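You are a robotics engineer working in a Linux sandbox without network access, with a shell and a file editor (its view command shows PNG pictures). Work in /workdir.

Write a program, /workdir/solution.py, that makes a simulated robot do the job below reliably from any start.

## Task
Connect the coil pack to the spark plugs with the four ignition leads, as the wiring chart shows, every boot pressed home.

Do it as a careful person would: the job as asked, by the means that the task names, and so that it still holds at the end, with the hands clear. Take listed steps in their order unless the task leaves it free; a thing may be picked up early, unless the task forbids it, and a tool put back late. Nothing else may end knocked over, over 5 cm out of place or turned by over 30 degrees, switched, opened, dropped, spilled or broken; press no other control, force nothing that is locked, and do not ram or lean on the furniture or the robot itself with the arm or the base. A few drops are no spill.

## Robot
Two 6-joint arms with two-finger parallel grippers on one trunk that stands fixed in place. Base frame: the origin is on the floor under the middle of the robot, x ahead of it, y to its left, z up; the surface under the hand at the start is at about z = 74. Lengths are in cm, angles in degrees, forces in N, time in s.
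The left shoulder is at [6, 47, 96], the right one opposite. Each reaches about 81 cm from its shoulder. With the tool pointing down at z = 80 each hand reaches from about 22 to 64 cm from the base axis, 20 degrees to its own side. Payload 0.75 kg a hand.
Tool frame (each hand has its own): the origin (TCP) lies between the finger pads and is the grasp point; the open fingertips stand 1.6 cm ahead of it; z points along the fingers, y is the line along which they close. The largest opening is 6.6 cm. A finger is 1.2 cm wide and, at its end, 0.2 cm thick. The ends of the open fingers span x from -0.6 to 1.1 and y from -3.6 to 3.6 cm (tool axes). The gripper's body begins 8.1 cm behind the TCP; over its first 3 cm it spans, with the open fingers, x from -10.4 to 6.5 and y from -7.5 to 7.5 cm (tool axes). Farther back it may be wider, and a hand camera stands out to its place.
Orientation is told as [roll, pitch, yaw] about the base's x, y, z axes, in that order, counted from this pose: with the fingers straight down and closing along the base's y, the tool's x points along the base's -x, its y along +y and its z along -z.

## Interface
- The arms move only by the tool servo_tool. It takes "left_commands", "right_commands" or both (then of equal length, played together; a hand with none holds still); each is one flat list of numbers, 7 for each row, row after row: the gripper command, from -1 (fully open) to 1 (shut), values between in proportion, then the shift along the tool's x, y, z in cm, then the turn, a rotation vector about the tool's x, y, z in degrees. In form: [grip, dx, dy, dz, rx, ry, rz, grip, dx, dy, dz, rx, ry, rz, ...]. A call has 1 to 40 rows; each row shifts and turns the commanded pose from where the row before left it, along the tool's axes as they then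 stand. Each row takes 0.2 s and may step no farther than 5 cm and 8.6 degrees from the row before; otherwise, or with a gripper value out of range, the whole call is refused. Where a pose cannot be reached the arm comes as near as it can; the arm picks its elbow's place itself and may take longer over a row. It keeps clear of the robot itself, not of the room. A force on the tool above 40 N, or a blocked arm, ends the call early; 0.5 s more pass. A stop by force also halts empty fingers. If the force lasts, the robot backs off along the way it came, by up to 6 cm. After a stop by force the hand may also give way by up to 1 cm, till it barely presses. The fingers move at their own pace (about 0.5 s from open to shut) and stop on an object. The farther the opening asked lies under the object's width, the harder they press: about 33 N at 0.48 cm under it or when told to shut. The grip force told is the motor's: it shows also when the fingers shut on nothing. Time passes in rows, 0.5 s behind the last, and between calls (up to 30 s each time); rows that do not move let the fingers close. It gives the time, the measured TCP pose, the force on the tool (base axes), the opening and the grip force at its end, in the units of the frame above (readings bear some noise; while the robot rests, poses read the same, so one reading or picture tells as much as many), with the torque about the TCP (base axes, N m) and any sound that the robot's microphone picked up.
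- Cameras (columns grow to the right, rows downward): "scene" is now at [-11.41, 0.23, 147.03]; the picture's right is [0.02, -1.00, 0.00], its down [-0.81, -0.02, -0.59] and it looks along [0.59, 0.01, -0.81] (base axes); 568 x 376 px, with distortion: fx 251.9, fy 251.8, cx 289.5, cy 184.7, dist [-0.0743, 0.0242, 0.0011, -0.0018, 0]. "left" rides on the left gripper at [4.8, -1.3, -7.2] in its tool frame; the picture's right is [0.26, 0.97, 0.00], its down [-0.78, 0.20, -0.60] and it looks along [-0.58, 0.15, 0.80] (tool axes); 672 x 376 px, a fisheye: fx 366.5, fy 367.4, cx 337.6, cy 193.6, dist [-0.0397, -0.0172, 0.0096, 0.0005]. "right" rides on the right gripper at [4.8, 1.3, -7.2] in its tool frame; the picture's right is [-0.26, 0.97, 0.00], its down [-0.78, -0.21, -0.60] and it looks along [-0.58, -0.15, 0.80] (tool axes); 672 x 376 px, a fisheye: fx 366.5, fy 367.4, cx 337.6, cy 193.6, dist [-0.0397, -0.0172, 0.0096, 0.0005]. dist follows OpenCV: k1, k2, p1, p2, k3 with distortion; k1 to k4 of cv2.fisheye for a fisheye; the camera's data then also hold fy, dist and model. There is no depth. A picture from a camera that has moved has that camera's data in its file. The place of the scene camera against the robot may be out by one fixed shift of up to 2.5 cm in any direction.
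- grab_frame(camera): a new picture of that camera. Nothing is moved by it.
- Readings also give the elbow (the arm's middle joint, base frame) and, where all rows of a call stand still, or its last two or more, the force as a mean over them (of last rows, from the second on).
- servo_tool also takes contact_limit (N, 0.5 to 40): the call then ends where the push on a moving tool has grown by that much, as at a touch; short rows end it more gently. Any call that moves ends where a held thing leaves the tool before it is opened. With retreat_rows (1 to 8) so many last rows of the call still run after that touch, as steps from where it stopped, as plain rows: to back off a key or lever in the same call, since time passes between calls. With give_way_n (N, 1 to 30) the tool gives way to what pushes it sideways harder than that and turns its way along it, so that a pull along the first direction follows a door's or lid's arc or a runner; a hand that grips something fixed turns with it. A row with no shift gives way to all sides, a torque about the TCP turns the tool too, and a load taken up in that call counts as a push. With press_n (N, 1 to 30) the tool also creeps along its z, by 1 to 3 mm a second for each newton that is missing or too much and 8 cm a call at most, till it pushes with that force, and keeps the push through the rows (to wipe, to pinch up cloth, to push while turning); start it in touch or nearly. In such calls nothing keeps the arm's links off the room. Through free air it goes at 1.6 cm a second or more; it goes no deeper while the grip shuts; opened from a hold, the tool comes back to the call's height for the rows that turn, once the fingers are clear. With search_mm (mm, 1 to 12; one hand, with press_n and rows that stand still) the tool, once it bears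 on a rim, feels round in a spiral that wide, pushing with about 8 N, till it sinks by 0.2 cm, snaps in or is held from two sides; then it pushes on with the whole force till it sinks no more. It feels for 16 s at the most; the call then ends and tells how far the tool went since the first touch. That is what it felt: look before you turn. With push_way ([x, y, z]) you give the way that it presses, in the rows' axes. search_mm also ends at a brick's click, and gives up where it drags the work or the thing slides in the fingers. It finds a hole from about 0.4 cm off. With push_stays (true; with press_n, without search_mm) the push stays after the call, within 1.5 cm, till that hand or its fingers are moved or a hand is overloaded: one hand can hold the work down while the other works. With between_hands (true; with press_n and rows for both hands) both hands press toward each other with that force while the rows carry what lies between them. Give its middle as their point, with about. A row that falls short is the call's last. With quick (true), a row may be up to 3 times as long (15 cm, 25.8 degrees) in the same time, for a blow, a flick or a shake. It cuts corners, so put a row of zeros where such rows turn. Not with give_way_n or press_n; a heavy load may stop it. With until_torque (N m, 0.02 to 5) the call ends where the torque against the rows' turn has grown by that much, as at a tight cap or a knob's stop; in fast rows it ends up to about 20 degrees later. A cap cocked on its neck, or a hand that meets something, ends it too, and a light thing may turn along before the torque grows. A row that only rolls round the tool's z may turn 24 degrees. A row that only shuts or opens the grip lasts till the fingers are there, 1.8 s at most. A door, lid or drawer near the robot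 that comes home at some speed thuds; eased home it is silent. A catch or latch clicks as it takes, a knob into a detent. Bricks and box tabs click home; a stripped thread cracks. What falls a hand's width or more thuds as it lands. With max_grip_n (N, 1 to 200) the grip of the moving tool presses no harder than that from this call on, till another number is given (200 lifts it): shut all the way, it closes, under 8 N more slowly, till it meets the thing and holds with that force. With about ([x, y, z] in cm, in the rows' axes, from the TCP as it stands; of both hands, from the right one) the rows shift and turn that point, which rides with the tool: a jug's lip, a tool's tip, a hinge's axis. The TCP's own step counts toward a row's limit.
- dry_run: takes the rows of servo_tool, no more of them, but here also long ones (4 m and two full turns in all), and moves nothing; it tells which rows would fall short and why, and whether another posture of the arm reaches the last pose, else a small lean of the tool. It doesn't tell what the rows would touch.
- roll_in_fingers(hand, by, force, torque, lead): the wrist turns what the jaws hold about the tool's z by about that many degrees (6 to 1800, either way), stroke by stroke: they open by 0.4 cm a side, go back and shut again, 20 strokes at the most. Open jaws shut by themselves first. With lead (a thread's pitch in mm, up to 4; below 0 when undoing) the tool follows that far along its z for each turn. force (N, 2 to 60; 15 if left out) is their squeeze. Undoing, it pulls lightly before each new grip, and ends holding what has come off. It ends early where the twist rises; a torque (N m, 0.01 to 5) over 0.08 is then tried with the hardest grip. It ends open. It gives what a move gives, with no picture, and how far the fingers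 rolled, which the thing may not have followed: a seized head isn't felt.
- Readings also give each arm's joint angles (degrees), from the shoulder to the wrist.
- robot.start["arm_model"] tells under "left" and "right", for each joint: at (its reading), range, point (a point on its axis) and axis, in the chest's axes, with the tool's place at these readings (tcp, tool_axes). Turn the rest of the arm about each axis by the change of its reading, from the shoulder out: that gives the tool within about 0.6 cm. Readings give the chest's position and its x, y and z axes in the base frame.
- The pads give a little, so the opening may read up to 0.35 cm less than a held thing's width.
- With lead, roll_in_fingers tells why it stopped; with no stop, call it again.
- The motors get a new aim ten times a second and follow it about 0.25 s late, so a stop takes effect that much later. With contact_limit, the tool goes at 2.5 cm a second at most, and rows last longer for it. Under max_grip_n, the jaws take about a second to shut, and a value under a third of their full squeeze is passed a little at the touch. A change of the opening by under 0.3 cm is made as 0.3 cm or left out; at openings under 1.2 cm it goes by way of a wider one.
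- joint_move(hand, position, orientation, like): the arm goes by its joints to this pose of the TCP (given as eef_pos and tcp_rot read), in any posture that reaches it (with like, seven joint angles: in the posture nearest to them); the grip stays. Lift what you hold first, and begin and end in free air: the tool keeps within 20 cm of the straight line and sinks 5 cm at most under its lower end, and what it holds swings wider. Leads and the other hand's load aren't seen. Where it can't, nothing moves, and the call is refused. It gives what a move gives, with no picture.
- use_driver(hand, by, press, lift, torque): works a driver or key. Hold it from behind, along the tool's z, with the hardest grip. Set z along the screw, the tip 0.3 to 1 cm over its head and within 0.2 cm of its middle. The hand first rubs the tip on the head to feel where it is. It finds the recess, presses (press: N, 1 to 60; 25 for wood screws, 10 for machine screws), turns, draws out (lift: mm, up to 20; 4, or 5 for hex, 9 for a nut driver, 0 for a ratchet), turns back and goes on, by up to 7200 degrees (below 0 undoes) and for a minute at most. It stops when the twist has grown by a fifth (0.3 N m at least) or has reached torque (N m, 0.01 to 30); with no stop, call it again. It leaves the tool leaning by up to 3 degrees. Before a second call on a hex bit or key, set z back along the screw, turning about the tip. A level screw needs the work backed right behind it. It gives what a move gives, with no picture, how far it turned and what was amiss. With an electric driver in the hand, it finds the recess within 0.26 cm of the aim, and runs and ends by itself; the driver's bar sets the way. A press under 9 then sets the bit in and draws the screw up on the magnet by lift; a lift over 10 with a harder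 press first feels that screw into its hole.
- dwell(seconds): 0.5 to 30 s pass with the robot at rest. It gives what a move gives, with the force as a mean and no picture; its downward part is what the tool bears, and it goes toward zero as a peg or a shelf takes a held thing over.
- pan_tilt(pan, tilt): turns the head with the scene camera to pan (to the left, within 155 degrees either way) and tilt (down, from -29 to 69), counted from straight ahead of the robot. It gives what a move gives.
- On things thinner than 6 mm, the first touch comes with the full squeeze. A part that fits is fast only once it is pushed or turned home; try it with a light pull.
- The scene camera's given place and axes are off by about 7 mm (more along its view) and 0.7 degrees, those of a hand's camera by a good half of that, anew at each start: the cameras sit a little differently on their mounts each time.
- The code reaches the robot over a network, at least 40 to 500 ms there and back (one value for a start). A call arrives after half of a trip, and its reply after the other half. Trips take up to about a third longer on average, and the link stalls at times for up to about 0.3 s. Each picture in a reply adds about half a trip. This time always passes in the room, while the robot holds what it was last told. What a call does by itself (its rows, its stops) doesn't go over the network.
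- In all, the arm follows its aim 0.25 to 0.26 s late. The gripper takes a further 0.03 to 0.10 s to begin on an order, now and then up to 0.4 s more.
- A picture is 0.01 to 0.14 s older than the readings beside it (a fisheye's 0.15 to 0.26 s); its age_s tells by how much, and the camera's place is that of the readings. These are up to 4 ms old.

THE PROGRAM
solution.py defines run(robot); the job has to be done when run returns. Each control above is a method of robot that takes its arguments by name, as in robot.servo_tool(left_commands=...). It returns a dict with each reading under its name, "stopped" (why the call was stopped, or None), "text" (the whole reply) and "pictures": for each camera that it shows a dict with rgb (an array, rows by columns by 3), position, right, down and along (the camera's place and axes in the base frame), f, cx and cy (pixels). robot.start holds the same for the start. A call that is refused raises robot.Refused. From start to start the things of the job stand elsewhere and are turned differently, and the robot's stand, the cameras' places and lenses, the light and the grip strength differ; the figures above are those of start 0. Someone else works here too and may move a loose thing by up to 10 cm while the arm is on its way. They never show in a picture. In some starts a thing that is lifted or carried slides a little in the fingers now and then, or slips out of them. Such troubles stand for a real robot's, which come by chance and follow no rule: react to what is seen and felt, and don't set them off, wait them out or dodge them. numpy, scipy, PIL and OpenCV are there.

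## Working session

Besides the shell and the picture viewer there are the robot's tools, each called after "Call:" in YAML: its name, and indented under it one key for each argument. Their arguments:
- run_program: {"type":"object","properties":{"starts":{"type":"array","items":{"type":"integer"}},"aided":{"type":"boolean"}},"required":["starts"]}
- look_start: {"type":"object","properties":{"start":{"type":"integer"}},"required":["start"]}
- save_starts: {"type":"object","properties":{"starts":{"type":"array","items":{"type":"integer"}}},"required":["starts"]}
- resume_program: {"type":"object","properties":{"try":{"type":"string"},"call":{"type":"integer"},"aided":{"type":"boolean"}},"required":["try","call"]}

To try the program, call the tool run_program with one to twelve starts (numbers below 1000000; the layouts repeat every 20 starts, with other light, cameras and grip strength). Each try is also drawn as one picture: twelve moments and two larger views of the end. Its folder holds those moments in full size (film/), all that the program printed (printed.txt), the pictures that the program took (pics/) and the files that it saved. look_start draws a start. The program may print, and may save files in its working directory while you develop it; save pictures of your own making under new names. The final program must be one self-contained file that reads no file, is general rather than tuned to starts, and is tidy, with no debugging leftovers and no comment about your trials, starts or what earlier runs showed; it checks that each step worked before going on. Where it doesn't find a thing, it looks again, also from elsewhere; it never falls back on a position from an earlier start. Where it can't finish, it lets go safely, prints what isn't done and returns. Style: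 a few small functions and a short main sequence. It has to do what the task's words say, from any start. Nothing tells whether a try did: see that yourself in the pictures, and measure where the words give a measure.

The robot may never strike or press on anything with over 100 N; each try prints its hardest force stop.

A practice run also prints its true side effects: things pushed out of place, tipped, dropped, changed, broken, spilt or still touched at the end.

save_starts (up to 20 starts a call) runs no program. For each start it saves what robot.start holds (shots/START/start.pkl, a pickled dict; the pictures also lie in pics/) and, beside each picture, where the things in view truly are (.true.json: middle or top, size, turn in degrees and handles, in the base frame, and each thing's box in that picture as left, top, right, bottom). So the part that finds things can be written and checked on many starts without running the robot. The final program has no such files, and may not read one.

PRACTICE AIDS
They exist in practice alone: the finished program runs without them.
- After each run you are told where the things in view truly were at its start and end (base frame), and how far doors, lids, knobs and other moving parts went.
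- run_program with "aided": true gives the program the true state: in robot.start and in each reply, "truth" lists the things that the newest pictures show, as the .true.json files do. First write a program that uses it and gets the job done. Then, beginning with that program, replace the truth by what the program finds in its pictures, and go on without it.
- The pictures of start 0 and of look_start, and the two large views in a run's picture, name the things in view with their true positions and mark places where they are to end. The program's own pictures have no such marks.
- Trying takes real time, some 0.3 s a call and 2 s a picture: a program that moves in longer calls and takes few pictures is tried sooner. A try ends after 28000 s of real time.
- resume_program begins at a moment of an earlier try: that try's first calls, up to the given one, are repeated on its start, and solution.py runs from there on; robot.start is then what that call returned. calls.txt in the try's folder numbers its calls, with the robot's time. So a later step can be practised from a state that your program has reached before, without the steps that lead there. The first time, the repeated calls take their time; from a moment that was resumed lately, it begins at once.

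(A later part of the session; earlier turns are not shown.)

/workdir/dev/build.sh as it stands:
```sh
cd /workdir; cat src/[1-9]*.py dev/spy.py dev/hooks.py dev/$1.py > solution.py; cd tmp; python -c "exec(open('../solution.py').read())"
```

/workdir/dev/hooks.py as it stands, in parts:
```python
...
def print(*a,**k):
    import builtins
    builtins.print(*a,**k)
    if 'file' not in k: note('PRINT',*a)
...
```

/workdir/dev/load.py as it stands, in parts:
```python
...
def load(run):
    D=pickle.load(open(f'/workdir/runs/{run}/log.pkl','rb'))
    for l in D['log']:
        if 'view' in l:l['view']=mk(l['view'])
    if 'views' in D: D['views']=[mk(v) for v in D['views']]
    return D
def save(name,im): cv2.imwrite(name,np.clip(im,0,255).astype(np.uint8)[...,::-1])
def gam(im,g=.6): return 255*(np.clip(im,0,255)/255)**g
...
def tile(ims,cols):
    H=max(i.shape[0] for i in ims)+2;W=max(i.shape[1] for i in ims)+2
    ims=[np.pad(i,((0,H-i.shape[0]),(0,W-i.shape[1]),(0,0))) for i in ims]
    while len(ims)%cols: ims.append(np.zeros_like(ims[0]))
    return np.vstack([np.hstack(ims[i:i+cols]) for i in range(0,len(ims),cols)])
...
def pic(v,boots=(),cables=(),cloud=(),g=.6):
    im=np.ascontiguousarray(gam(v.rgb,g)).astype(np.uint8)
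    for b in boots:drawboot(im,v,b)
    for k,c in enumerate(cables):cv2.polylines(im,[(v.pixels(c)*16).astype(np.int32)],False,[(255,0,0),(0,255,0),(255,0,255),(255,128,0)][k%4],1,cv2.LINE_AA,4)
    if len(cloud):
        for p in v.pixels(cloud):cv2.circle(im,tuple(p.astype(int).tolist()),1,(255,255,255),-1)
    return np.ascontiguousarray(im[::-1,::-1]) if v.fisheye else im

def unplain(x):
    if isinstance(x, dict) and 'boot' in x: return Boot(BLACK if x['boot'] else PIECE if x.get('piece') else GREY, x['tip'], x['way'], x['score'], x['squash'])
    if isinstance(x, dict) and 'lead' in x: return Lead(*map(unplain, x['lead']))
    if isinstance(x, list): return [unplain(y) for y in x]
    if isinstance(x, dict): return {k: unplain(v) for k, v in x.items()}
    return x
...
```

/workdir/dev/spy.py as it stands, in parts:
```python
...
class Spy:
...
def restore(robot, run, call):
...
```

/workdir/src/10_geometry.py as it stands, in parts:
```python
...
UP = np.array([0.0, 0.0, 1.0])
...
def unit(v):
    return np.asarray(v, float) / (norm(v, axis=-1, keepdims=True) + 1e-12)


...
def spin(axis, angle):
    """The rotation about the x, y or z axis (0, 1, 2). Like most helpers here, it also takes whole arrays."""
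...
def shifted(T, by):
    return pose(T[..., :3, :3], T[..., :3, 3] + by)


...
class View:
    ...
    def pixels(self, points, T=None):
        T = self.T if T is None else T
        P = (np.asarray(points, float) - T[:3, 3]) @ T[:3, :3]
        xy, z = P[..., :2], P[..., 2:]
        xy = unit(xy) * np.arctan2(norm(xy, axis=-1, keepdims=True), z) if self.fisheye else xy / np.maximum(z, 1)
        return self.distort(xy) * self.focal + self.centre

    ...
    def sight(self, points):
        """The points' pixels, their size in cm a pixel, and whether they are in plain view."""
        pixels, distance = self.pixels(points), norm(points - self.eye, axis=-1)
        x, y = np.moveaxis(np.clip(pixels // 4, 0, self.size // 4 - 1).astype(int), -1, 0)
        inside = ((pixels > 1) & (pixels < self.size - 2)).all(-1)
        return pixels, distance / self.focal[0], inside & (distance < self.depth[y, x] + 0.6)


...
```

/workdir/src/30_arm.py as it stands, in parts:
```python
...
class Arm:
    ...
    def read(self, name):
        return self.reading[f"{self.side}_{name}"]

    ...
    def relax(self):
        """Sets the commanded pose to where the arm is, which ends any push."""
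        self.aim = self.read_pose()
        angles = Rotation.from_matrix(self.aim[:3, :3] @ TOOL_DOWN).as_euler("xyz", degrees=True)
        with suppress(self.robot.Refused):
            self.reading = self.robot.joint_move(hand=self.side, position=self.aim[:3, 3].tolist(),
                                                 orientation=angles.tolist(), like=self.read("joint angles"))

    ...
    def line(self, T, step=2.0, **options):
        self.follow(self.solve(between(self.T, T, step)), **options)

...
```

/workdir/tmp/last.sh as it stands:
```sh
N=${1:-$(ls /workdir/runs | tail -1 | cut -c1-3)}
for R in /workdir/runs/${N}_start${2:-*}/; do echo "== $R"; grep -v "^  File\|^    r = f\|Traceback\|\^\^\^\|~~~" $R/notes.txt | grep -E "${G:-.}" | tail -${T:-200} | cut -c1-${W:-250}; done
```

View /workdir/tmp/a.png

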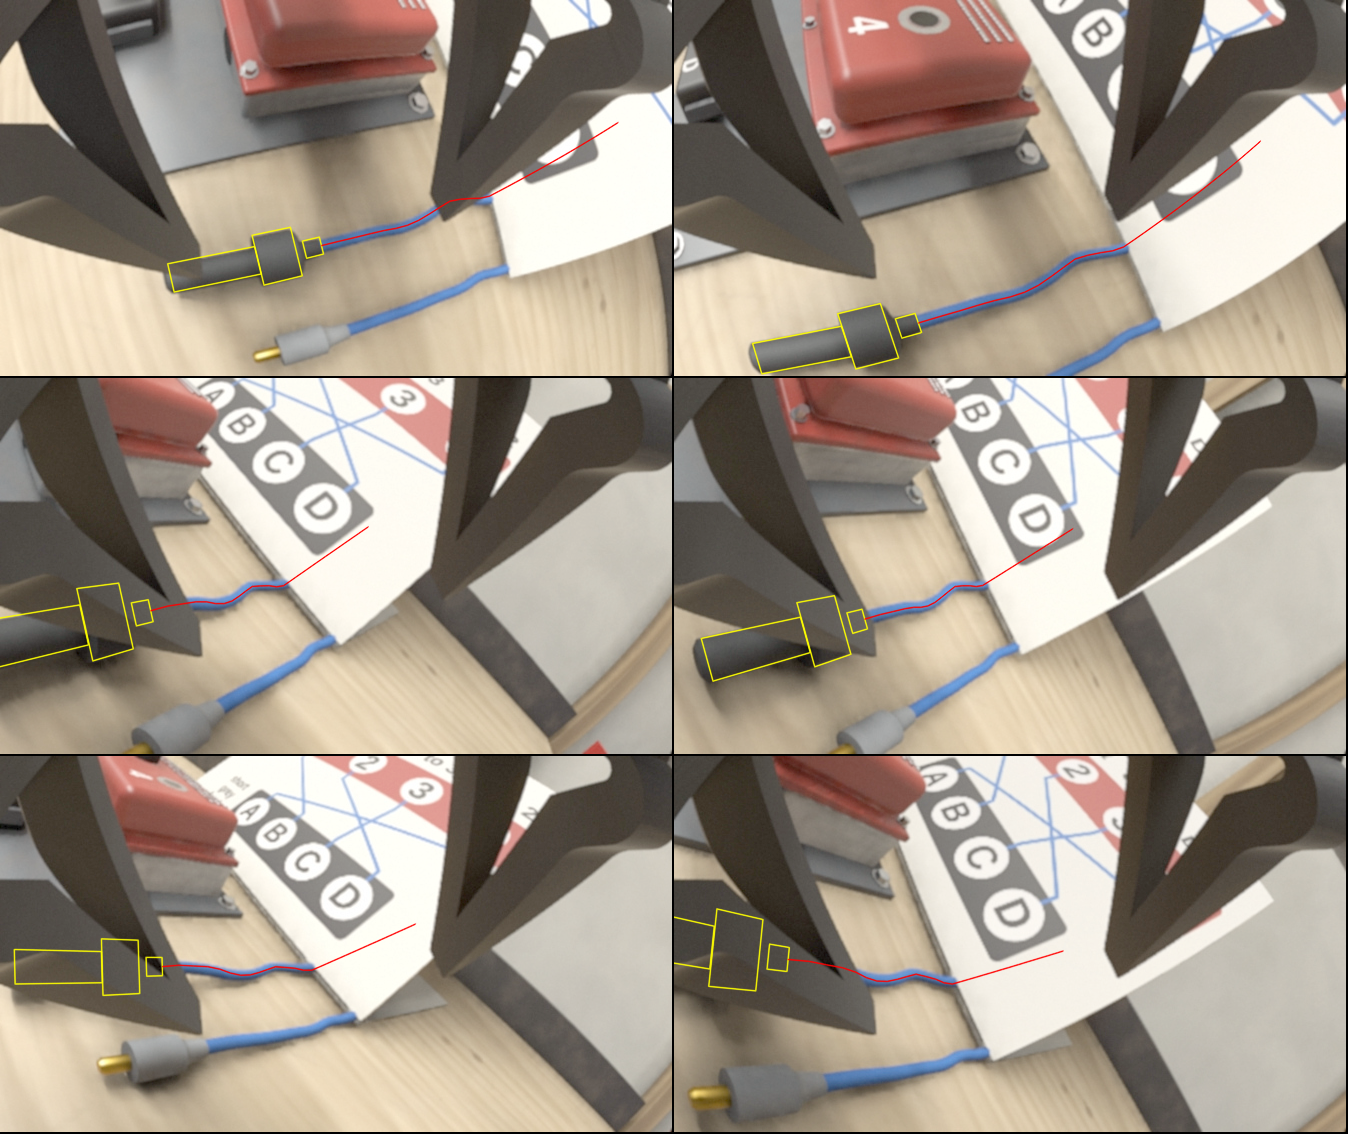

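```bash
cd /workdir; sed -n 145,200p src/20_engine.py; cat dev/load.py; cat dev/spy.py; ls shots | head -30; W=230 G='STEP|PRINT|MOVE|END|CAP|CRASH|survey|inspected|pressed|hoisted|wiring' sh tmp/last.sh 035 13 | head -30
```

```text
# ---------------------------------------------------------------- the wiring chart
# Chart frame: at the middle of the board's lower edge, x into the board, y to the left, z up along it.

CHART_BOX = np.array([[[0, -21, 0], [8, 21, 30]]])
CHART_DOTS = np.array([[0, 9.25 - 8.3 * i, 20.0] for i in range(4)] + [[0, 5.3 - 5.85 * i, 6.3] for i in range(4)])


def chart_pose(place):
    x, y, yaw = np.moveaxis(place, -1, 0)
    return pose(spin(2, yaw) @ spin(1, 28), np.stack([x, y, TABLE + 0 * x], -1))


def white_dots(view, C):
    """The rays (eye, direction) to the white discs that carry the labels of a chart near the pose C."""
    pale = cv2.GaussianBlur(view.rgb.min(-1), (0, 0), 0.8)
    contours, _ = cv2.findContours((pale > 0.68 * np.percentile(pale, 95)).astype(np.uint8), cv2.RETR_LIST,
                                   cv2.CHAIN_APPROX_NONE)
    rays = []
    for contour in (c for c in contours if len(c) > 40):
        rim = view.on_plane(contour[:, 0], C[:3, 3], C[:3, 0])
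        radii = norm(rim - rim.mean(0), axis=-1)
        if 1.7 < radii.mean() < 3.1 and radii.std() < 0.08 * radii.mean():
            rays.append([view.eye, view.rays(cv2.fitEllipse(contour)[0])])
    return np.reshape(rays, (-1, 2, 3))


def locate_chart(views, place):
    """The chart's place (x, y, yaw) that best explains the discs in the views, and how many of the eight show."""
    rays = np.vstack([white_dots(view, chart_pose(place)) for view in views])
    if len(rays) < 4:
        return place, 0

    def misses(x):
        dots = apply(chart_pose(x), CHART_DOTS)[..., None, :, :]
        return norm(np.cross(dots - rays[:, :1], rays[:, 1:]), axis=-1)

    tries = np.r_[place[:2], 0] + grid(np.arange(-5, 9), np.arange(-20, 21), np.arange(-16, 17, 4))
    best = tries[np.minimum(misses(tries).min(-1), 1.5).sum(-1).argmin()]
    place = least_squares(lambda x: misses(x).min(-1), best, loss="cauchy", f_scale=0.3).x
    return place, (misses(place).min(0) < 0.6).sum()


def read_chart(views, C):
    """The tower for each well, by the blue lines between the discs; None if unclear."""
    stub, inked = [0, 0, 3.8], np.zeros((4, 4))
    for i, j in itertools.product(range(4), repeat=2):
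        line = np.linspace(CHART_DOTS[i] - stub, CHART_DOTS[4 + j] + stub, 40)
        band = apply(C, line[:, None] + grid([0], *[(-0.25, 0, 0.25)] * 2))
        r, _, b = np.moveaxis([sample(view.rgb, view.pixels(band)) for view in views], -1, 0)
        inked[i, j] = ((b - r) / (b + r + 20) > 0.12).any((0, 2)).mean()
    wells, towers = linear_sum_assignment(-inked)
    return {"1234"[i]: "ABCD"[j] for i, j in zip(wells, towers)} if inked[wells, towers].min() > 0.85 else None
import pickle,time,glob,sys,os
exec(''.join(open(f).read() for f in sorted(glob.glob('/workdir/src/[1-8]*.py'))))
np.set_printoptions(linewidth=200,suppress=True,precision=2)
def mk(d):
    v=View.__new__(View);v.__dict__.update(d);v.rgb=(cv2.imdecode(v.rgb,1) if v.rgb.ndim<3 else v.rgb).astype(np.float32);v.depth=v.depth.astype(np.float32) if hasattr(v,'depth') else None;return v
def load(run):
    D=pickle.load(open(f'/workdir/runs/{run}/log.pkl','rb'))
    for l in D['log']:
        if 'view' in l:l['view']=mk(l['view'])
    if 'views' in D: D['views']=[mk(v) for v in D['views']]
    return D
def save(name,im): cv2.imwrite(name,np.clip(im,0,255).astype(np.uint8)[...,::-1])
def gam(im,g=.6): return 255*(np.clip(im,0,255)/255)**g
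def ortho(v,o,a,b,ra,rb,res,g=.6,lines=1):
    u=np.arange(ra[0]*res,ra[1]*res+1)/res;w=np.arange(rb[0]*res,rb[1]*res+1)/res
    im=np.ascontiguousarray(gam(sample(v.rgb,v.pixels(o+u[None,:,None]*a+w[:,None,None]*b)),g)).astype(np.uint8)
    if lines:
        for i in range(int(np.ceil(ra[0])),int(ra[1])+1):
            for j in range(int(np.ceil(rb[0])),int(rb[1])+1):
                if i%lines==0 and j%lines==0: cv2.circle(im,(int((i-ra[0])*res),int((j-rb[0])*res)),2 if i==0 or j==0 else 1,(0,255,0) if i%5 and j%5 else (255,0,0),-1)
    return im
def tile(ims,cols):
    H=max(i.shape[0] for i in ims)+2;W=max(i.shape[1] for i in ims)+2
    ims=[np.pad(i,((0,H-i.shape[0]),(0,W-i.shape[1]),(0,0))) for i in ims]
    while len(ims)%cols: ims.append(np.zeros_like(ims[0]))
    return np.vstack([np.hstack(ims[i:i+cols]) for i in range(0,len(ims),cols)])
def tboots(truth):
    out=[]
    for t in truth:
        if 'boot' in t['name']:
            a,b=np.radians([t['yaw']+90,t['tilt']]);d=-np.array([np.cos(a)*np.sin(b),np.sin(a)*np.sin(b),np.cos(b)])
            if abs(t['tilt']-90)<20 and d[0]>0: d=d*[-1,-1,1]
            out.append(('black' if 'black' in t['name'] else 'grey',np.array(t['centre']),d))
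    return out
S16=[0,6,9,11,14,15,17,18,19,4,8,13]
def prep(v,T,op,E,other=None):
    v.depth=np.full(v.size[::-1]//4,999,np.float32);v.block(T,finger_boxes(op,20));v.block(E,ENGINE_BOXES)
    if other is not None: v.block(other[0],np.vstack([HAND_BOXES,finger_boxes(other[1],12)]))
    return v
def drawboot(im,v,b,c=(255,255,0)):
    s=unit(np.cross(b.way,b.middle-v.eye))
    for t0,t1,r in b.kind.sections:
        cv2.polylines(im,[(v.pixels(np.array([b.at(t0)+r*s,b.at(t1)+r*s,b.at(t1)-r*s,b.at(t0)-r*s]))*16).astype(np.int32)],True,c,1,cv2.LINE_AA,4)
def pic(v,boots=(),cables=(),cloud=(),g=.6):
    im=np.ascontiguousarray(gam(v.rgb,g)).astype(np.uint8)
    for b in boots:drawboot(im,v,b)
    for k,c in enumerate(cables):cv2.polylines(im,[(v.pixels(c)*16).astype(np.int32)],False,[(255,0,0),(0,255,0),(255,0,255),(255,128,0)][k%4],1,cv2.LINE_AA,4)
    if len(cloud):
        for p in v.pixels(cloud):cv2.circle(im,tuple(p.astype(int).tolist()),1,(255,255,255),-1)
    return np.ascontiguousarray(im[::-1,::-1]) if v.fisheye else im

def unplain(x):
    if isinstance(x, dict) and 'boot' in x: return Boot(BLACK if x['boot'] else PIECE if x.get('piece') else GREY, x['tip'], x['way'], x['score'], x['squash'])
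    if isinstance(x, dict) and 'lead' in x: return Lead(*map(unplain, x['lead']))
    if isinstance(x, list): return [unplain(y) for y in x]
    if isinstance(x, dict): return {k: unplain(v) for k, v in x.items()}
    return x
class Fake:
    class Refused(Exception): pass
def cellat(run,call=None,n=None):
    """the cell as at the last STEP up to call, with the arms as at call n"""
    D=load(run);r=Fake();r.start=D['start'];cell=Cell(r)
    S=D['states'][max(k for k in D['states'] if k<=call)]
    cell.engine,cell.chart=S['engine'],S['chart'];cell.fitted=unplain(S['fitted']);cell.loose={a:unplain(S['loose'][a.side]) for a in cell.arms}
    cell.home=S['extra'];cell.wiring=S['wiring'];cell.mishaps=S['mishaps']
    for a,e in zip(cell.arms,S['errors']):
        a.errors=e;s=[s for s in D['sent'] if s['side']==a.side and s['n']<=(n or call)][-1];setq(a,s['read'],s['w'])
    cell.mind();return cell,D
def setq(a,read,w=WIDEST):
    T=a.tool(read);a.reading={a.side+'_eef_pos':T[:3,3],a.side+'_tcp_rot':Rotation.from_matrix(T[:3,:3]@TOOL_DOWN).as_euler('xyz',degrees=True),a.side+'_width':w};a.aim=T;a.opening=w if w>2 else 0
def hd(arm,T): z=T[:3,2];return f"head {np.degrees(np.arctan2(z[1],z[0])):.0f} pitch {-np.degrees(np.arcsin(z[2])):.0f} q{arm.solve(T).round()}"


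import pickle, time, traceback, os
np.set_printoptions(linewidth=220, suppress=True, precision=2)
LOG = []; SENT = []; STATES = {}; G = {}
_out = open('notes.txt', 'w')
def note(*a):
    import builtins
    r = G.get('robot')
    builtins.print('#%d t%.0f c%.0f' % (r.n, r.time, time.process_time()) if r else '', *a, file=_out, flush=True)
class Spy:
    def __init__(s, robot):
        s._r = robot; s.start = robot.start; s.Refused = robot.Refused; s.n = 0; s.truth = robot.start.get('truth'); s.time = 0; G['robot'] = s
    def __getattr__(s, name):
        f = getattr(s._r, name)
        def call(**kw):
            r = f(**kw); s.n += 1; s.truth = r.get('truth', s.truth); s.time = r.get('time', s.time)
            extra = {k: v for k, v in r.items() if not k.startswith(('left', 'right', 'chest', 'head')) and k not in ('text', 'truth', 'pictures', 'time', 'taken', 'stops so far') and not k.startswith('stopped in') and v}
            odd = [l[:150] for l in r['text'].split('\n') if 'reach' in l or 'short' in l and 'grey' not in l]
            if extra or odd: note('   call', name, {k: v for k, v in kw.items() if not isinstance(v, list)}, extra, odd or '')
            return r
        return call
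def wrap(owner, name, after):
    f = owner[name] if isinstance(owner, dict) else getattr(owner, name)
    def g(*a, **k):
        r = f(*a, **k); after(r, *a, **k); return r
    owner.__setitem__(name, g) if isinstance(owner, dict) else setattr(owner, name, g)
def plain(x):
    if isinstance(x, Boot): return dict(boot=x.kind is BLACK, piece=x.kind is PIECE, tip=x.tip, way=x.way, score=x.score, squash=x.squash)
    if isinstance(x, Lead): return dict(lead=[plain(x.black), x.cable, plain(x.grey)])
    if isinstance(x, View): return x.index
    if isinstance(x, Arm): return x.side
    if isinstance(x, (list, tuple)): return [plain(y) for y in x]
    if isinstance(x, dict): return {plain(k): plain(v) for k, v in x.items()}
    return x
def unplain(x):
    if isinstance(x, dict) and 'boot' in x: return Boot(BLACK if x['boot'] else PIECE if x.get('piece') else GREY, x['tip'], x['way'], x['score'], x['squash'])
    if isinstance(x, dict) and 'lead' in x: return Lead(*map(unplain, x['lead']))
    if isinstance(x, list): return [unplain(y) for y in x]
    if isinstance(x, dict): return {k: unplain(v) for k, v in x.items()}
    return x
VIEWS = []
def _looked(view, cell, arm, **k):
    view.index = len(VIEWS)
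    VIEWS.append({**view.__dict__, 'rgb': cv2.imencode('.jpg', view.rgb.astype(np.uint8), [cv2.IMWRITE_JPEG_QUALITY, 97, cv2.IMWRITE_JPEG_SAMPLING_FACTOR, cv2.IMWRITE_JPEG_SAMPLING_FACTOR_444])[1], 'depth': view.depth.astype(np.float16), 'tool': arm.T, 'side': arm.side, 'n': arm.robot.n, 'truth': arm.robot.truth})
wrap(Cell, 'look', _looked)
def _sent(r, self, poses, **options):
    SENT.append(dict(side=self.side, n=self.robot.n, rows=len(poses), before=self.solve(poses[-2]) if len(poses) > 1 else None, aim=self.solve(self.aim), read=self.solve(self.read_pose()), F=self.read('contact_force'), options=options, w=self.read('width')))
wrap(Arm, 'send', _sent)
def keep(tag, **kw): LOG.append(dict(tag=tag, n=G['robot'].n, **plain(kw)))
def state(cell): return plain(dict(engine=cell.engine, chart=cell.chart, errors=[a.errors for a in cell.arms], fitted=cell.fitted, loose=cell.loose, extra=set(cell.home), wiring=cell.wiring, mishaps=list(cell.mishaps), readings=[{k: v for k, v in a.reading.items() if k != 'pictures'} for a in cell.arms], aims=[a.aim for a in cell.arms], openings=[a.opening for a in cell.arms]))
def dump(cell):
    pickle.dump(dict(log=LOG, sent=SENT, views=VIEWS, states=STATES, start={**cell.robot.start}, **state(cell)), open('log.pkl', 'wb'))
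def truth_boots(truth):
    out = []
    for t in truth or []:
        if 'boot' in t['name']:
            a, b = np.radians([t['yaw'] + 90, t['tilt']])
            out.append(('black' if 'black' in t['name'] else 'grey', np.array(t['centre']), -np.array([np.cos(a) * np.sin(b), np.sin(a) * np.sin(b), np.cos(b)])))
    return out
def restore(robot, run, call):
    D = pickle.load(open(f'/workdir/runs/{run}/log.pkl', 'rb')); S = D['states'][call]
    now = robot.start; robot.start = D['start']; robot.n = call
    cell = Cell(robot); cell.engine, cell.chart = S['engine'], S['chart']
    cell.fitted = unplain(S['fitted']); cell.loose = {a: unplain(S['loose'][a.side]) for a in cell.arms}
    cell.home = S['extra']; cell.wiring = S['wiring']; cell.mishaps = S['mishaps']
    for a, e, aim, o in zip(cell.arms, S['errors'], S['aims'], S['openings']):
        a.errors = e; a.reading = now; a.aim = aim; a.opening = o
    cell.mind()
    return cell
0
1
10
11
12
13
14
15
16
17
18
19
2
3
4
5
6
7
8
9
== /workdir/runs/035_start13/
#58 t114 c7 wiring {'1': 'B', '2': 'D', '3': 'C', '4': 'A'} 2 engine [48.17  4.97] chart [60.68  8.77] -1.0
#58 t114 c7 STEP 2 False []
#89 t170 c26  survey 12 [black [40.  30.9 75.2] [-1.   -0.07 -0.01] s0.98 -> None n37 top77] False
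#89 t170 c26  survey 12 [black [38.6 46.5 75.1] [-0.92 -0.39 -0.01] s0.57 -> grey [43.6 43.3 74.8] [-0.92 -0.38  0.02] s0.72 n37 top75] False
#105 t192 c27  hoisted [44.69 49.11 99.75] [-0.89 -0.37 -0.25] head -158 pitch 70 q[ -6.  19.  78.   5. 102.  17.]
#135 t255 c31  pressed black 20 [ 0.29 -0.09 -5.  ] [ 0.04 -0.01 -1.  ] [4.8, -1.2, 15.1] true [-0.25  0.05 -4.8 ] [-0.02  0.01 -1.  ]
#161 t308 c40  inspected 2 23 [black [48.2  8.5 76.8] [ 0.01 -0.   -1.  ] s0.54 -> grey [47.9  4.7 81.5] [ 0.05  0.03 -1.  ] s0.66 n37 top102]
#161 t308 c40 STEP 2 False ['2']
#202 t371 c44  pressed grey 13 [ 0.06  0.17 -1.49] [ 0.01  0.02 -1.  ] [-1.9, -1.1, 14.9] true [-0.21 -0.01 -1.36] [-0.03  0.01 -1.  ]
#222 t418 c50 STEP 3 False ['2', 'D']
#242 t458 c67  survey 38 [black [ 41.2 -28.5  75.3] [-0.93  0.37 -0.  ] s0.97 -> grey [ 42.5 -34.2  74.8] [-0.93  0.37  0.01] s0.64 n37 top75] False
#242 t458 c67  survey 38 [black [ 26.5 -19.6  75.2] [-1.   -0.02 -0.01] s0.88 -> grey [ 29.9 -24.4  74.8] [-1.   -0.01 -0.  ] s0.67 n37 top75] False
#251 t486 c69  hoisted [ 33.31 -19.87  99.86] [-0.97 -0.02 -0.25] head -177 pitch 65 q[ 38.  19.  80.  14. 102.  38.]
#281 t547 c74  pressed black 17 [ 0.05  0.15 -4.81] [ 0.01  0.01 -1.  ] [-4.9, -1.0, 14.3] true [-0.15  0.03 -4.8 ] [-0. -0. -1.]
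#307 t601 c86  inspected 3 49 [black [48.2  1.5 76.8] [ 0.    0.01 -1.  ] s0.53 -> grey [51.9  1.3 81.5] [-0.04  0.03 -1.  ] s0.57 n37 top102]
#307 t601 c86 STEP 3 False ['2', '3', 'D']
#343 t667 c89  pressed grey 13 [ 0.13  0.04 -1.47] [ 0.02  0.01 -1.  ] [-1.3, 4.9, 13.2] true [-0.16 -0.04 -1.36] [-0.  0. -1.]
#363 t717 c99 STEP 1 False ['2', '3', 'C', 'D']
#394 t779 c115  survey 68 [black [40.1 30.8 75.2] [-1.   -0.07 -0.  ] s0.97 -> None n37 top75] False
#410 t802 c116  hoisted [46.43 31.5  99.46] [-0.97 -0.06 -0.23] head -180 pitch 75 q[ 19.  25.  68.   5. 100.  23.]
#519 t977 c128  pressed black 20 [ 0.08 -0.07 -4.87] [ 0.02 -0.02 -1.  ] [7.7, -2.7, 13.1] true [-0.22  0.03 -4.8 ] [ 0.  0. -1.]
#557 t1063 c156  inspected 1 92 [black [48.2 15.5 76.8] [ 0.   -0.01 -1.  ] s0.46 -> None n37 top99]
#557 t1063 c156 STEP 1 False ['1', '2', '3', 'C', 'D']
#557 t1063 c156 PRINT Setback: the short grey boot is not in sight
#594 t1151 c186  inspected 1 103 [black [48.2 15.5 76.8] [ 0.   -0.02 -1.  ] s0.53 -> None n37 top99]
#594 t1151 c186 STEP 1 False ['1', '2', '3', 'C', 'D']
#594 t1151 c186 PRINT Setback: the short grey boot is not in sight
#631 t1234 c213  inspected 1 114 [black [48.2 15.4 76.8] [ 0.   -0.02 -1.  ] s0.58 -> None n37 top88]
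#631 t1234 c213 STEP 1 False ['1', '2', '3', 'C', 'D']
```

```bash
cd /workdir; grep -n "def fit_black" -A28 old/src4/60_job.py | head -50; W=200 G='STEP|PRINT|END|CAP|CRASH|survey|pressed' sh tmp/last.sh 028 4 | head -30;  W=200 G='STEP|PRINT|END|CAP|CRASH|survey|pressed' sh tmp/last.sh 028 13 | head -30; python - <<'E'
import json,glob
for s in range(20):
    for f in sorted(glob.glob(f'/workdir/shots/{s}/pics/*scene*.true.json'))[:1]:
        d=json.load(open(f))
        d=d if isinstance(d,list) else d.get('things',d)
        print(s,[ (t['name'],t.get('centre'),t.get('size'),t.get('yaw'),t.get('tilt')) for t in d if 'chart' in t['name']])
E
```

```text
66:def fit_black(cell, well):
67-    """Fetches a loose lead and plugs its black boot into the well."""
68-    hole = cell.hole(well)
69-    arm, leads = loose_leads(cell, cell.arms[int(WELLS[well][1] < 0)])
70-    grasp = best_grasp(cell, [arm], [(lead.black, 50 * pinned(lead, leads)) for lead in leads], hole)
71-    lead = next(lead for lead in leads if lead.black is grasp.boot)
72-    take(cell, grasp)
73-    leads.remove(lead)
74-    cell.mind()
75-    load = lead.moved(inv(grasp.T))
76-    lifts = [shifted(arm.T, 15 * UP + k * unit((arm.shoulder - arm.T[:3, 3]) * [1, 1, 0])) for k in (0, 4, 8)]
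77-    arm.line(max(lifts, key=lambda T: min(arm.ease(arm.solve(T)), 2)), step=1.5)
78-    check_grip(arm, BLACK)
79-    carry(cell, arm, grasp.held, hole, load.points()[::2], load.grey.tip if load.grey else load.cable[-1])
80-    lead = cell.fitted[well] = load.moved(arm.T)
81-    cell.mind(aimed_at=lead.black)
82-    plug_in(cell, arm, grasp.held, hole)
83-    cell.home.add(well)
84-    let_go(cell, arm, 2 * BLACK.radius + 0.9)
85-
86-
87-def arch(black, grey):
88-    """The likely course of a cable between two upright boots."""
89-    t = np.linspace(0, 1, CABLE_LENGTH)[:, None]
90-    a, b = black.at(BLACK.length), grey.at(GREY.length)
91-    return a + (b - a) * t * t * (3 - 2 * t) + UP * 2 * t * (1 - t) * np.sqrt(max(31 ** 2 - norm(b - a) ** 2, 0))
92-
93-
94-def fit_grey(cell, lead, tower):
== /workdir/runs/028_start4/
#58 t128 c9 STEP 2 D []
#77 t172 c22  survey 8 [black [42.4 21.2 75.1] [-1.    0.03 -0.01] s0.80 ->  grey [45.6 16.3 74.7] [-1.    0.04 -0.01] s0.70 n37 top75] False
#77 t172 c22  survey 8 [black [41.3 34.5 75.2] [-0.99  0.11 -0.  ] s0.75 ->  grey [44.2 29.4 74.7] [-0.99  0.11 -0.01] s0.56 n37 top75] False
#130 t274 c24 PRINT Setback: the long black boot does not snap in
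#169 t366 c34 STEP 2 D []
#189 t402 c34 CRASH nect(cell)
    wrap(g,'press_home',lambda r,arm,held,hole:note(' pressed',held.kind.name[-5:],SENT[-2]['options']['press_n'],apply(arm.T,held.tip)-hole,arm.T[:3,:3]@held.way,arm.read('contact_force'),tr(held.kin
== /workdir/runs/028_start13/
#58 t116 c8 STEP 2 D []
#89 t177 c26  survey 12 [black [40.  30.8 75.2] [-1.   -0.07 -0.01] s0.88 -> None n37 top75] False
#143 t275 c31 PRINT Setback: the long black boot does not snap in
#182 t360 c43 STEP 2 D []
#204 t407 c45 PRINT Setback: the long black boot does not snap in
#254 t513 c66 STEP 2 D []
#277 t561 c67 PRINT Setback: the long black boot does not snap in
#327 t678 c88 STEP 2 D []
#352 t727 c89 PRINT Setback: the long black boot does not snap in
#402 t836 c112 STEP 2 D []
#428 t885 c113 PRINT Setback: the long black boot does not snap in
#467 t957 c123 STEP 2 D []
#485 t999 c124 PRINT Setback: the long black boot does not snap in
#523 t1071 c134 STEP 2 D []
#543 t1116 c134 PRINT Setback: the long black boot does not snap in
#581 t1205 c144 STEP 3 C []
#600 t1240 c157  survey 113 [black [ 41.3 -28.5  75.2] [-0.93  0.37 -0.01] s0.95 ->  grey [ 42.6 -34.1  74.8] [-0.93  0.38 -0.01] s0.64 n37 top75] False
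#600 t1240 c157  survey 113 [black [ 26.5 -19.7  75.1] [-1.   -0.02 -0.01] s0.84 ->  grey [ 30.  -24.4  74.8] [-1.   -0.03 -0.01] s0.77 n37 top75] False
#636 t1318 c160  pressed black 17 [ 0.12  0.55 -4.81] [ 0.02  0.09 -1.  ] [-0.9, 1.2, 16.0] true [-0.15  0.01 -4.8 ] [-0. -0. -1.]
#689 t1437 c200 STEP 3 C ['3']
#733 t1504 c203  pressed  grey 13 [ 0.11  0.3  -1.46] [ 0.03  0.06 -1.  ] [-3.5, -4.1, 19.1] true [-0.16 -0.06 -1.36] [ 0. -0. -1.]
#768 t1575 c216 STEP 1 B ['3', 'C']
#787 t1608 c227  survey 153 [black [38.5 46.3 75.2] [-0.92 -0.39 -0.  ] s1.05 ->  grey [43.6 43.2 74.7] [-0.92 -0.39  0.01] s0.78 n37 top75] False
#830 t1702 c232  pressed black 17 [ 0.29 -0.62 -4.92] [ 0.05 -0.09 -0.99] [-2.3, 0.5, 10.3] true [-0.22  0.01 -4.8 ] [-0.  0. -1.]
#894 t1880 c289 STEP 1 B ['1', '3', 'C']
#936 t1958 c293  pressed  grey 13 [ 0.09 -0.14 -1.59] [ 0.01 -0.01 -1.  ] [0.2, -1.2, 15.6] true [-0.18 -0.06 -1.36] [ 0.  0. -1.]
#983 t2060 c329 STEP 4 A ['1', '3', 'B', 'C']
#983 t2060 c329 CAP ['1', '3', 'B', 'C']
0 [('wiring chart', [62.4, -4.7, 87.3], [42.0, 19.3, 26.5], -92.0, 0)]
1 []
2 [('wiring chart', [70.5, -7.5, 87.3], [42.0, 19.3, 26.5], -81.0, 0)]
3 [('wiring chart', [71.4, 13.1, 87.3], [42.0, 19.3, 26.5], -102.0, 0)]
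4 []
5 []
6 [('wiring chart', [67.7, 3.9, 87.3], [42.0, 19.3, 26.5], -83.0, 0)]
7 [('wiring chart', [67.8, -1.9, 87.3], [42.0, 19.3, 26.5], -101.0, 0)]
8 [('wiring chart', [69.7, 9.9, 87.3], [42.0, 19.3, 26.5], -91.0, 0)]
9 []
10 [('wiring chart', [68.2, 18.7, 87.3], [42.0, 19.3, 26.5], -90.0, 0)]
11 []
12 []
13 [('wiring chart', [69.9, 8.8, 87.4], [42.0, 19.3, 26.5], -90.0, 1)]
14 [('wiring chart', [65.8, -10.9, 87.3], [42.0, 19.3, 26.5], -94.0, 0)]
15 []
16 [('wiring chart', [70.4, 8.3, 87.3], [42.0, 19.3, 26.5], -93.0, 0)]
17 []
18 [('wiring chart', [72.0, 1.5, 87.3], [42.0, 19.3, 26.5], -88.0, 0)]
19 [('wiring chart', [62.1, 7.9, 87.3], [42.0, 19.3, 26.5], -89.0, 0)]
```

```bash
cd /workdir; cat dev/lift.py; W=200 sh tmp/last.sh 035 13 | grep -E "^#(39[0-9]|40[0-9]|41[0-9]) "; grep -n "ENGINE_BOXES =" -A4 src/20_engine.py; cat dev/ed.py
```

```text
RUN,CALL,NAME,SIDE='028_start19',235,'3',1
PICS=[]
def snap(cell,tag=''):
    r=cell.robot.grab_frame(camera='scene');p=r['pictures']['scene']['rgb'];PICS.append(p)
    print(tag,[(b[0],b[1].round(1).tolist()) for b in truth_boots(r.get('truth')) if b[1][1]<-5])
def sheet(x0,x1,y0,y1,cols=4,z=2):
    ims=[cv2.resize(p[y0:y1,x0:x1],None,fx=z,fy=z,interpolation=cv2.INTER_CUBIC) for p in PICS]
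    while len(ims)%cols: ims.append(ims[0]*0)
    cv2.imwrite('sheet.png',np.vstack([np.hstack(ims[i:i+cols]) for i in range(0,len(ims),cols)])[...,::-1])
def run(robot):
    D=pickle.load(open(f'/workdir/runs/{RUN}/log.pkl','rb'))
    robot=Spy(robot);cell=restore(robot,RUN,max(k for k in D['states'] if k<=CALL));robot.n=CALL;arm=cell.arms[SIDE];arm.opening=0;arm.relax();hole=cell.hole(NAME)
    leads=unplain([l for l in D['log'] if l['tag']=='survey' and l['n']<=CALL][-1]['leads'])
    lead=min(leads,key=lambda l:norm(l.black.middle-arm.T[:3,3]));leads.remove(lead);cell.loose[arm]=leads;cell.mind()
    load=lead.moved(inv(arm.T));held=pinched(BLACK,39,0.7)
    snap(cell,'start')
    for k in (18,5,5):
        arm.line(shifted(arm.T,k*UP),step=1.5);snap(cell,f'up {arm.T[:3,3]}')
    def strain(T):
        way,neck=T[...,:3,:3]@held.way,apply(T,held.at(BLACK.length))
        tail=neck[...,None,:]-UP*np.multiply.outer(6+20*norm(way[...,:2],axis=-1),[.5,.75,1])[...,None]
        return (short(np.minimum(cell.from_room(tail),cell.from_leads(tail)),3)**2).sum(-1)
    T,cost=berth(cell,arm,held,hole,load.grey.tip);T=shifted(T,(held.kind.depth+2.5)*UP)
    path=cell.route(arm,arm.solve(lead_in(T)),load=load.points()[::2],strain=strain);print(strain(arm.tool(path)).round())
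    for part in np.array_split(path,8):
        arm.follow(part);snap(cell,f'{arm.T[:3,3]} {arm.T[:3,:3]@held.way}')
    sheet(250,450,90,270)
#394 t779 c115  survey 68 [black [40.1 30.8 75.2] [-1.   -0.07 -0.  ] s0.97 -> None n37 top75] False
#394 t779 c115  plan left black 0.3 head -176 pitch 62 q[17. 52. 71. 10. 83. 17.] [0.88 0.   0.47] 0.7
#397 t786 c116  again 69 [-0.16  0.02 -0.13] [ 0.   -0.    0.01] 1.04
#409 t798 c116  took [-0.36  0.1  -0.17] w 1.68 30.1
#410 t802 c116  hoisted [46.43 31.5  99.46] [-0.97 -0.06 -0.23] head -180 pitch 75 q[ 19.  25.  68.   5. 100.  23.]
#410 t802 c117   route left 39 clear [4.59 9.15 3.65] ease 19 strain 0.0 top 99 roll -0.4 0.0
#412 t813 c117  carried head -109 pitch 29 q[  15.   42.   78.   63.   79. -117.] [0.74 1.72 1.63] w 1.67
8:ENGINE_BOXES = np.array([[[-18, -17.5, -5], [9, 17.5, 0.5]], [[-6.2, -15, 0], [6.2, 15, 7.5]],
9-                         [[-15.6, -7.7, 0], [-10.2, 7.7, 3.95]]]
10-                        + [[p - [0.8, 0.8, 3], p + [0.8, 0.8, 0]] for p in TOWERS.values()])
11-STROKES = {
12-    "1": [[-46, 59, 8, 86, 5, -81], [-46, -82, 55, -82]],
def sub(f,a,b,n=1):
    f='/workdir/'+f;s=open(f).read();assert a in s,(f,a);open(f,'w').write(s.replace(a,b) if n==0 else s.replace(a,b,n))
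def redef(f,start,new,end=None):
    """replace from the text `start` up to the next top-level (or same-indent) definition"""
    import re
    f='/workdir/'+f;s=open(f).read();i=s.index(start);ind=len(start)-len(start.lstrip(' '))
    if end: j=s.index(end,i+1)
    else:
        m=re.compile(r'\n\n+(?= {0,%d}\S)'%ind).search(s,i);j=m.start()+1 if m else len(s)
    open(f,'w').write(s[:i]+new+s[j:])
```

```bash
cd /workdir; cat > dev/pull.py <<'E'
RUN,CALL,SIDE,HEAD='035_start13',409,0,150
PICS=[]
def snap(cell,tag=''):
    r=cell.robot.grab_frame(camera='scene');p=r['pictures']['scene']['rgb'];PICS.append(p)
    print(tag,[(t['name'][:6],t['centre'],t['yaw'],t['tilt']) for t in r.get('truth') if 'chart' in t['name'] or 'grey' in t['name'] and t['centre'][2]<79 and t['centre'][1]*(1-2*SIDE)>0])
def sheet(x0,x1,y0,y1,cols=4,z=2):
    ims=[cv2.resize(p[y0:y1,x0:x1],None,fx=z,fy=z,interpolation=cv2.INTER_CUBIC) for p in PICS]
    while len(ims)%cols: ims.append(ims[0]*0)
    cv2.imwrite('sheet.png',np.vstack([np.hstack(ims[i:i+cols]) for i in range(0,len(ims),cols)])[...,::-1])
def run(robot):
    D=pickle.load(open(f'/workdir/runs/{RUN}/log.pkl','rb'))
    robot=Spy(robot);cell=restore(robot,RUN,max(k for k in D['states'] if k<=CALL));robot.n=CALL;arm=cell.arms[SIDE];arm.opening=0;arm.relax()
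    snap(cell,'start')
    T=shifted(arm.T,1.2*UP)
    arm.line(T,step=1.5)
    for k in range(1,8):
        arm.line(shifted(T,3*k*spin(2,HEAD*arm.sign)[:,0]),step=1.0);snap(cell,f'{arm.T[:3,3]} {arm.read("contact_force")}')
    sheet(*((150,380) if SIDE==0 else (230,460)),40,230,z=1.5)
E
sh dev/build.sh pull
```

```text
(no output)
```

Call:
resume_program:
  try: "035_start13"
  call: 409
  aided: true

```text
start 13: the program ran to its end; ended at 811 s after 17 calls; force stops 0; side effects: ht plug is still touched; picture: runs/036_start13/film.png
truly, at the start (base frame, cm): blue ignition lead middle [54.7, 50.9, 74.6]; long black boot middle [41.5, 47.7, 75.3], turned -66.0 degrees; short grey boot middle [45.1, 44.1, 74.8], turned -67.0 degrees; blue ignition lead middle [56.5, 29.2, 74.8]; long black boot middle [43.2, 31.1, 75.3], turned -86.0 degrees; short grey boot middle [45.0, 26.4, 74.8], turned -88.0 degrees; blue ignition lead middle [43.3, -21.7, 74.6]; long black boot middle [29.9, -19.6, 75.3], turned -89.0 degrees; short grey boot middle [31.9, -24.4, 74.8], turned -89.0 degrees; blue ignition lead middle [56.0, -36.8, 74.6]; long black boot middle [44.5, -29.7, 75.3], turned -111.0 degrees; short grey boot middle [44.5, -34.9, 74.8], turned -112.0 degrees; wiring chart middle [69.9, 8.8, 87.4], turned -90.0 degrees
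truly, at the end (base frame, cm): blue ignition lead middle [41.5, 4.5, 92.4]; long black boot middle [48.0, 8.5, 80.2], turned -107.0 degrees; short grey boot middle [35.5, -0.4, 80.8], turned -111.0 degrees; blue ignition lead middle [42.1, 35.9, 75.3]; long black boot middle [25.1, 41.5, 76.4], turned -87.0 degrees; short grey boot middle [38.1, 23.0, 74.9], turned -52.0 degrees; blue ignition lead middle [41.0, 2.7, 92.1]; long black boot middle [48.0, 1.5, 80.2], turned -14.0 degrees; short grey boot middle [35.5, 3.2, 80.8], turned -105.0 degrees; blue ignition lead middle [56.0, -36.8, 74.6]; long black boot middle [44.5, -29.7, 75.3], turned -111.0 degrees; short grey boot middle [44.5, -34.9, 74.8], turned -112.0 degrees; wiring chart middle [65.0, 24.4, 87.4], turned -61.0 degrees
start [('short ', [45.0, 26.4, 74.9], -88.0, 90), ('wiring', [69.9, 8.8, 87.4], -90.0, 1)]
[43.52 32.91 76.17] [11.0, -3.2, -5.8] [('short ', [44.5, 26.1, 74.9], -89.0, 90), ('wiring', [69.5, 9.2, 87.4], -89.0, 1)]
[41.06 34.33 76.19] [10.3, -4.3, -5.5] [('short ', [42.5, 24.6, 74.9], -83.0, 90), ('wiring', [68.1, 10.0, 87.4], -87.0, 1)]
[38.54 35.86 76.26] [9.2, -4.1, -5.5] [('short ', [40.5, 22.9, 74.8], -75.0, 90), ('wiring', [66.3, 11.2, 87.4], -84.0, 1)]
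[36.16 37.24 76.46] [10.1, -4.5, -5.4] [('short ', [40.3, 22.9, 74.8], -76.0, 90), ('wiring', [66.5, 12.2, 87.5], -82.0, 1)]
[33.43 38.89 76.44] [8.8, -3.1, -5.2] [('short ', [39.5, 23.0, 74.8], -66.0, 90), ('wiring', [66.9, 17.7, 87.4], -72.0, 1)]
[31.1  40.3  76.51] [8.5, -3.6, -6.5] [('short ', [38.9, 23.0, 74.9], -63.0, 91), ('wiring', [66.4, 20.8, 87.4], -66.0, 1)]
[28.55 41.76 76.65] [8.0, -3.1, -6.3] [('short ', [38.1, 23.0, 74.9], -53.0, 91), ('wiring', [65.1, 24.3, 87.4], -61.0, 1)]
```

View /workdir/runs/036_start13/sheet.png

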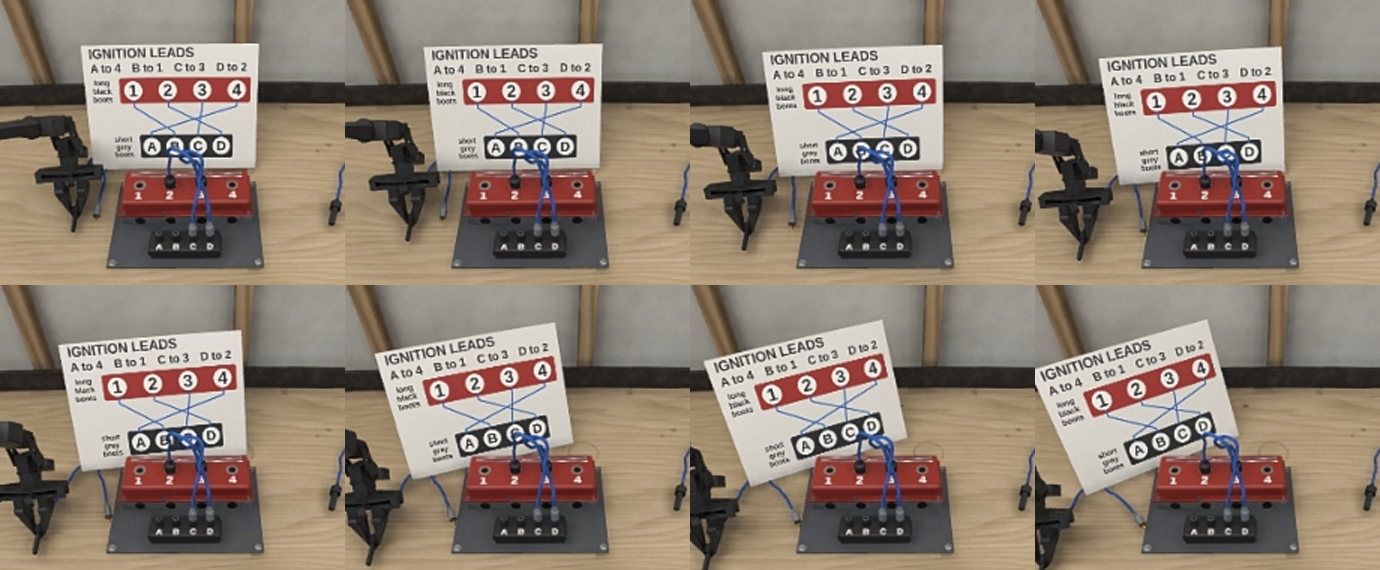

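```bash
cd /workdir; cat > tmp/top.py <<'E'
# top.py run k... : top views of surveys
exec(open('/workdir/dev/load.py').read())
D=load(sys.argv[1]);S=[l for l in D['log'] if l['tag']=='survey'];ims=[]
for k in map(int,sys.argv[2:]):
    L=S[k];leads=unplain(L['leads']);c=np.vstack([l.cable for l in leads]).mean(0)
    V=D['views'][L['upto']-6:L['upto']]
    pts=np.vstack([l.cable for l in leads]);v=max(V,key=lambda v:v.sight(pts)[2].mean()+0.3*unit(v.eye-c)[2])
    ims.append(pic(v,[x for l in leads for x in (l.black,l.grey) if x],[]))
save('/workdir/tmp/a.png',tile(ims,2))
E
python tmp/top.py 035_start6 1 2 3 7 8 9
```

```text
(no output)
```

```bash
cd /workdir; cp tmp/a.png tmp/b.png; cat > tmp/z.py <<'E'
# z.py run x y z [nmax] : crops of the views that see this point from nearest
exec(open('/workdir/dev/load.py').read())
D=load(sys.argv[1]);p=np.array(list(map(float,sys.argv[2:5])));lo,hi=map(int,sys.argv[5:7]);ims=[]
V=[v for v in D['views'] if lo<=v.n<=hi]
def ok(v):
    px=v.pixels(p);return (px>20).all() and (px<v.size-20).all() and (p-v.eye)@v.T[:3,2]>0
V=sorted([v for v in V if ok(v)],key=lambda v:norm(v.eye-p))[:int(sys.argv[7]) if len(sys.argv)>7 else 9]
for v in V:
    x,y=v.pixels(p).astype(int);im=np.pad(gam(v.rgb),((100,100),(100,100),(0,0)))[y+20:y+180,x:x+200][::-1,::-1]
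    ims.append(cv2.resize(im,None,fx=2.2,fy=2.2,interpolation=cv2.INTER_CUBIC));print(v.n,v.eye)
save('/workdir/tmp/a.png',tile(ims,3))
E
python tmp/z.py 035_start13 63 29 74.5 0 400
```

```text
391 [60.95 44.94 89.13]
394 [53.61 46.87 83.37]
83 [48.26 27.99 91.24]
385 [46.35 35.17 89.57]
86 [46.37 27.13 91.15]
388 [47.39 34.77 91.9 ]
376 [ 59.44  25.97 100.43]
89 [47.54 25.75 95.93]
80 [42.72 23.14 91.83]
```

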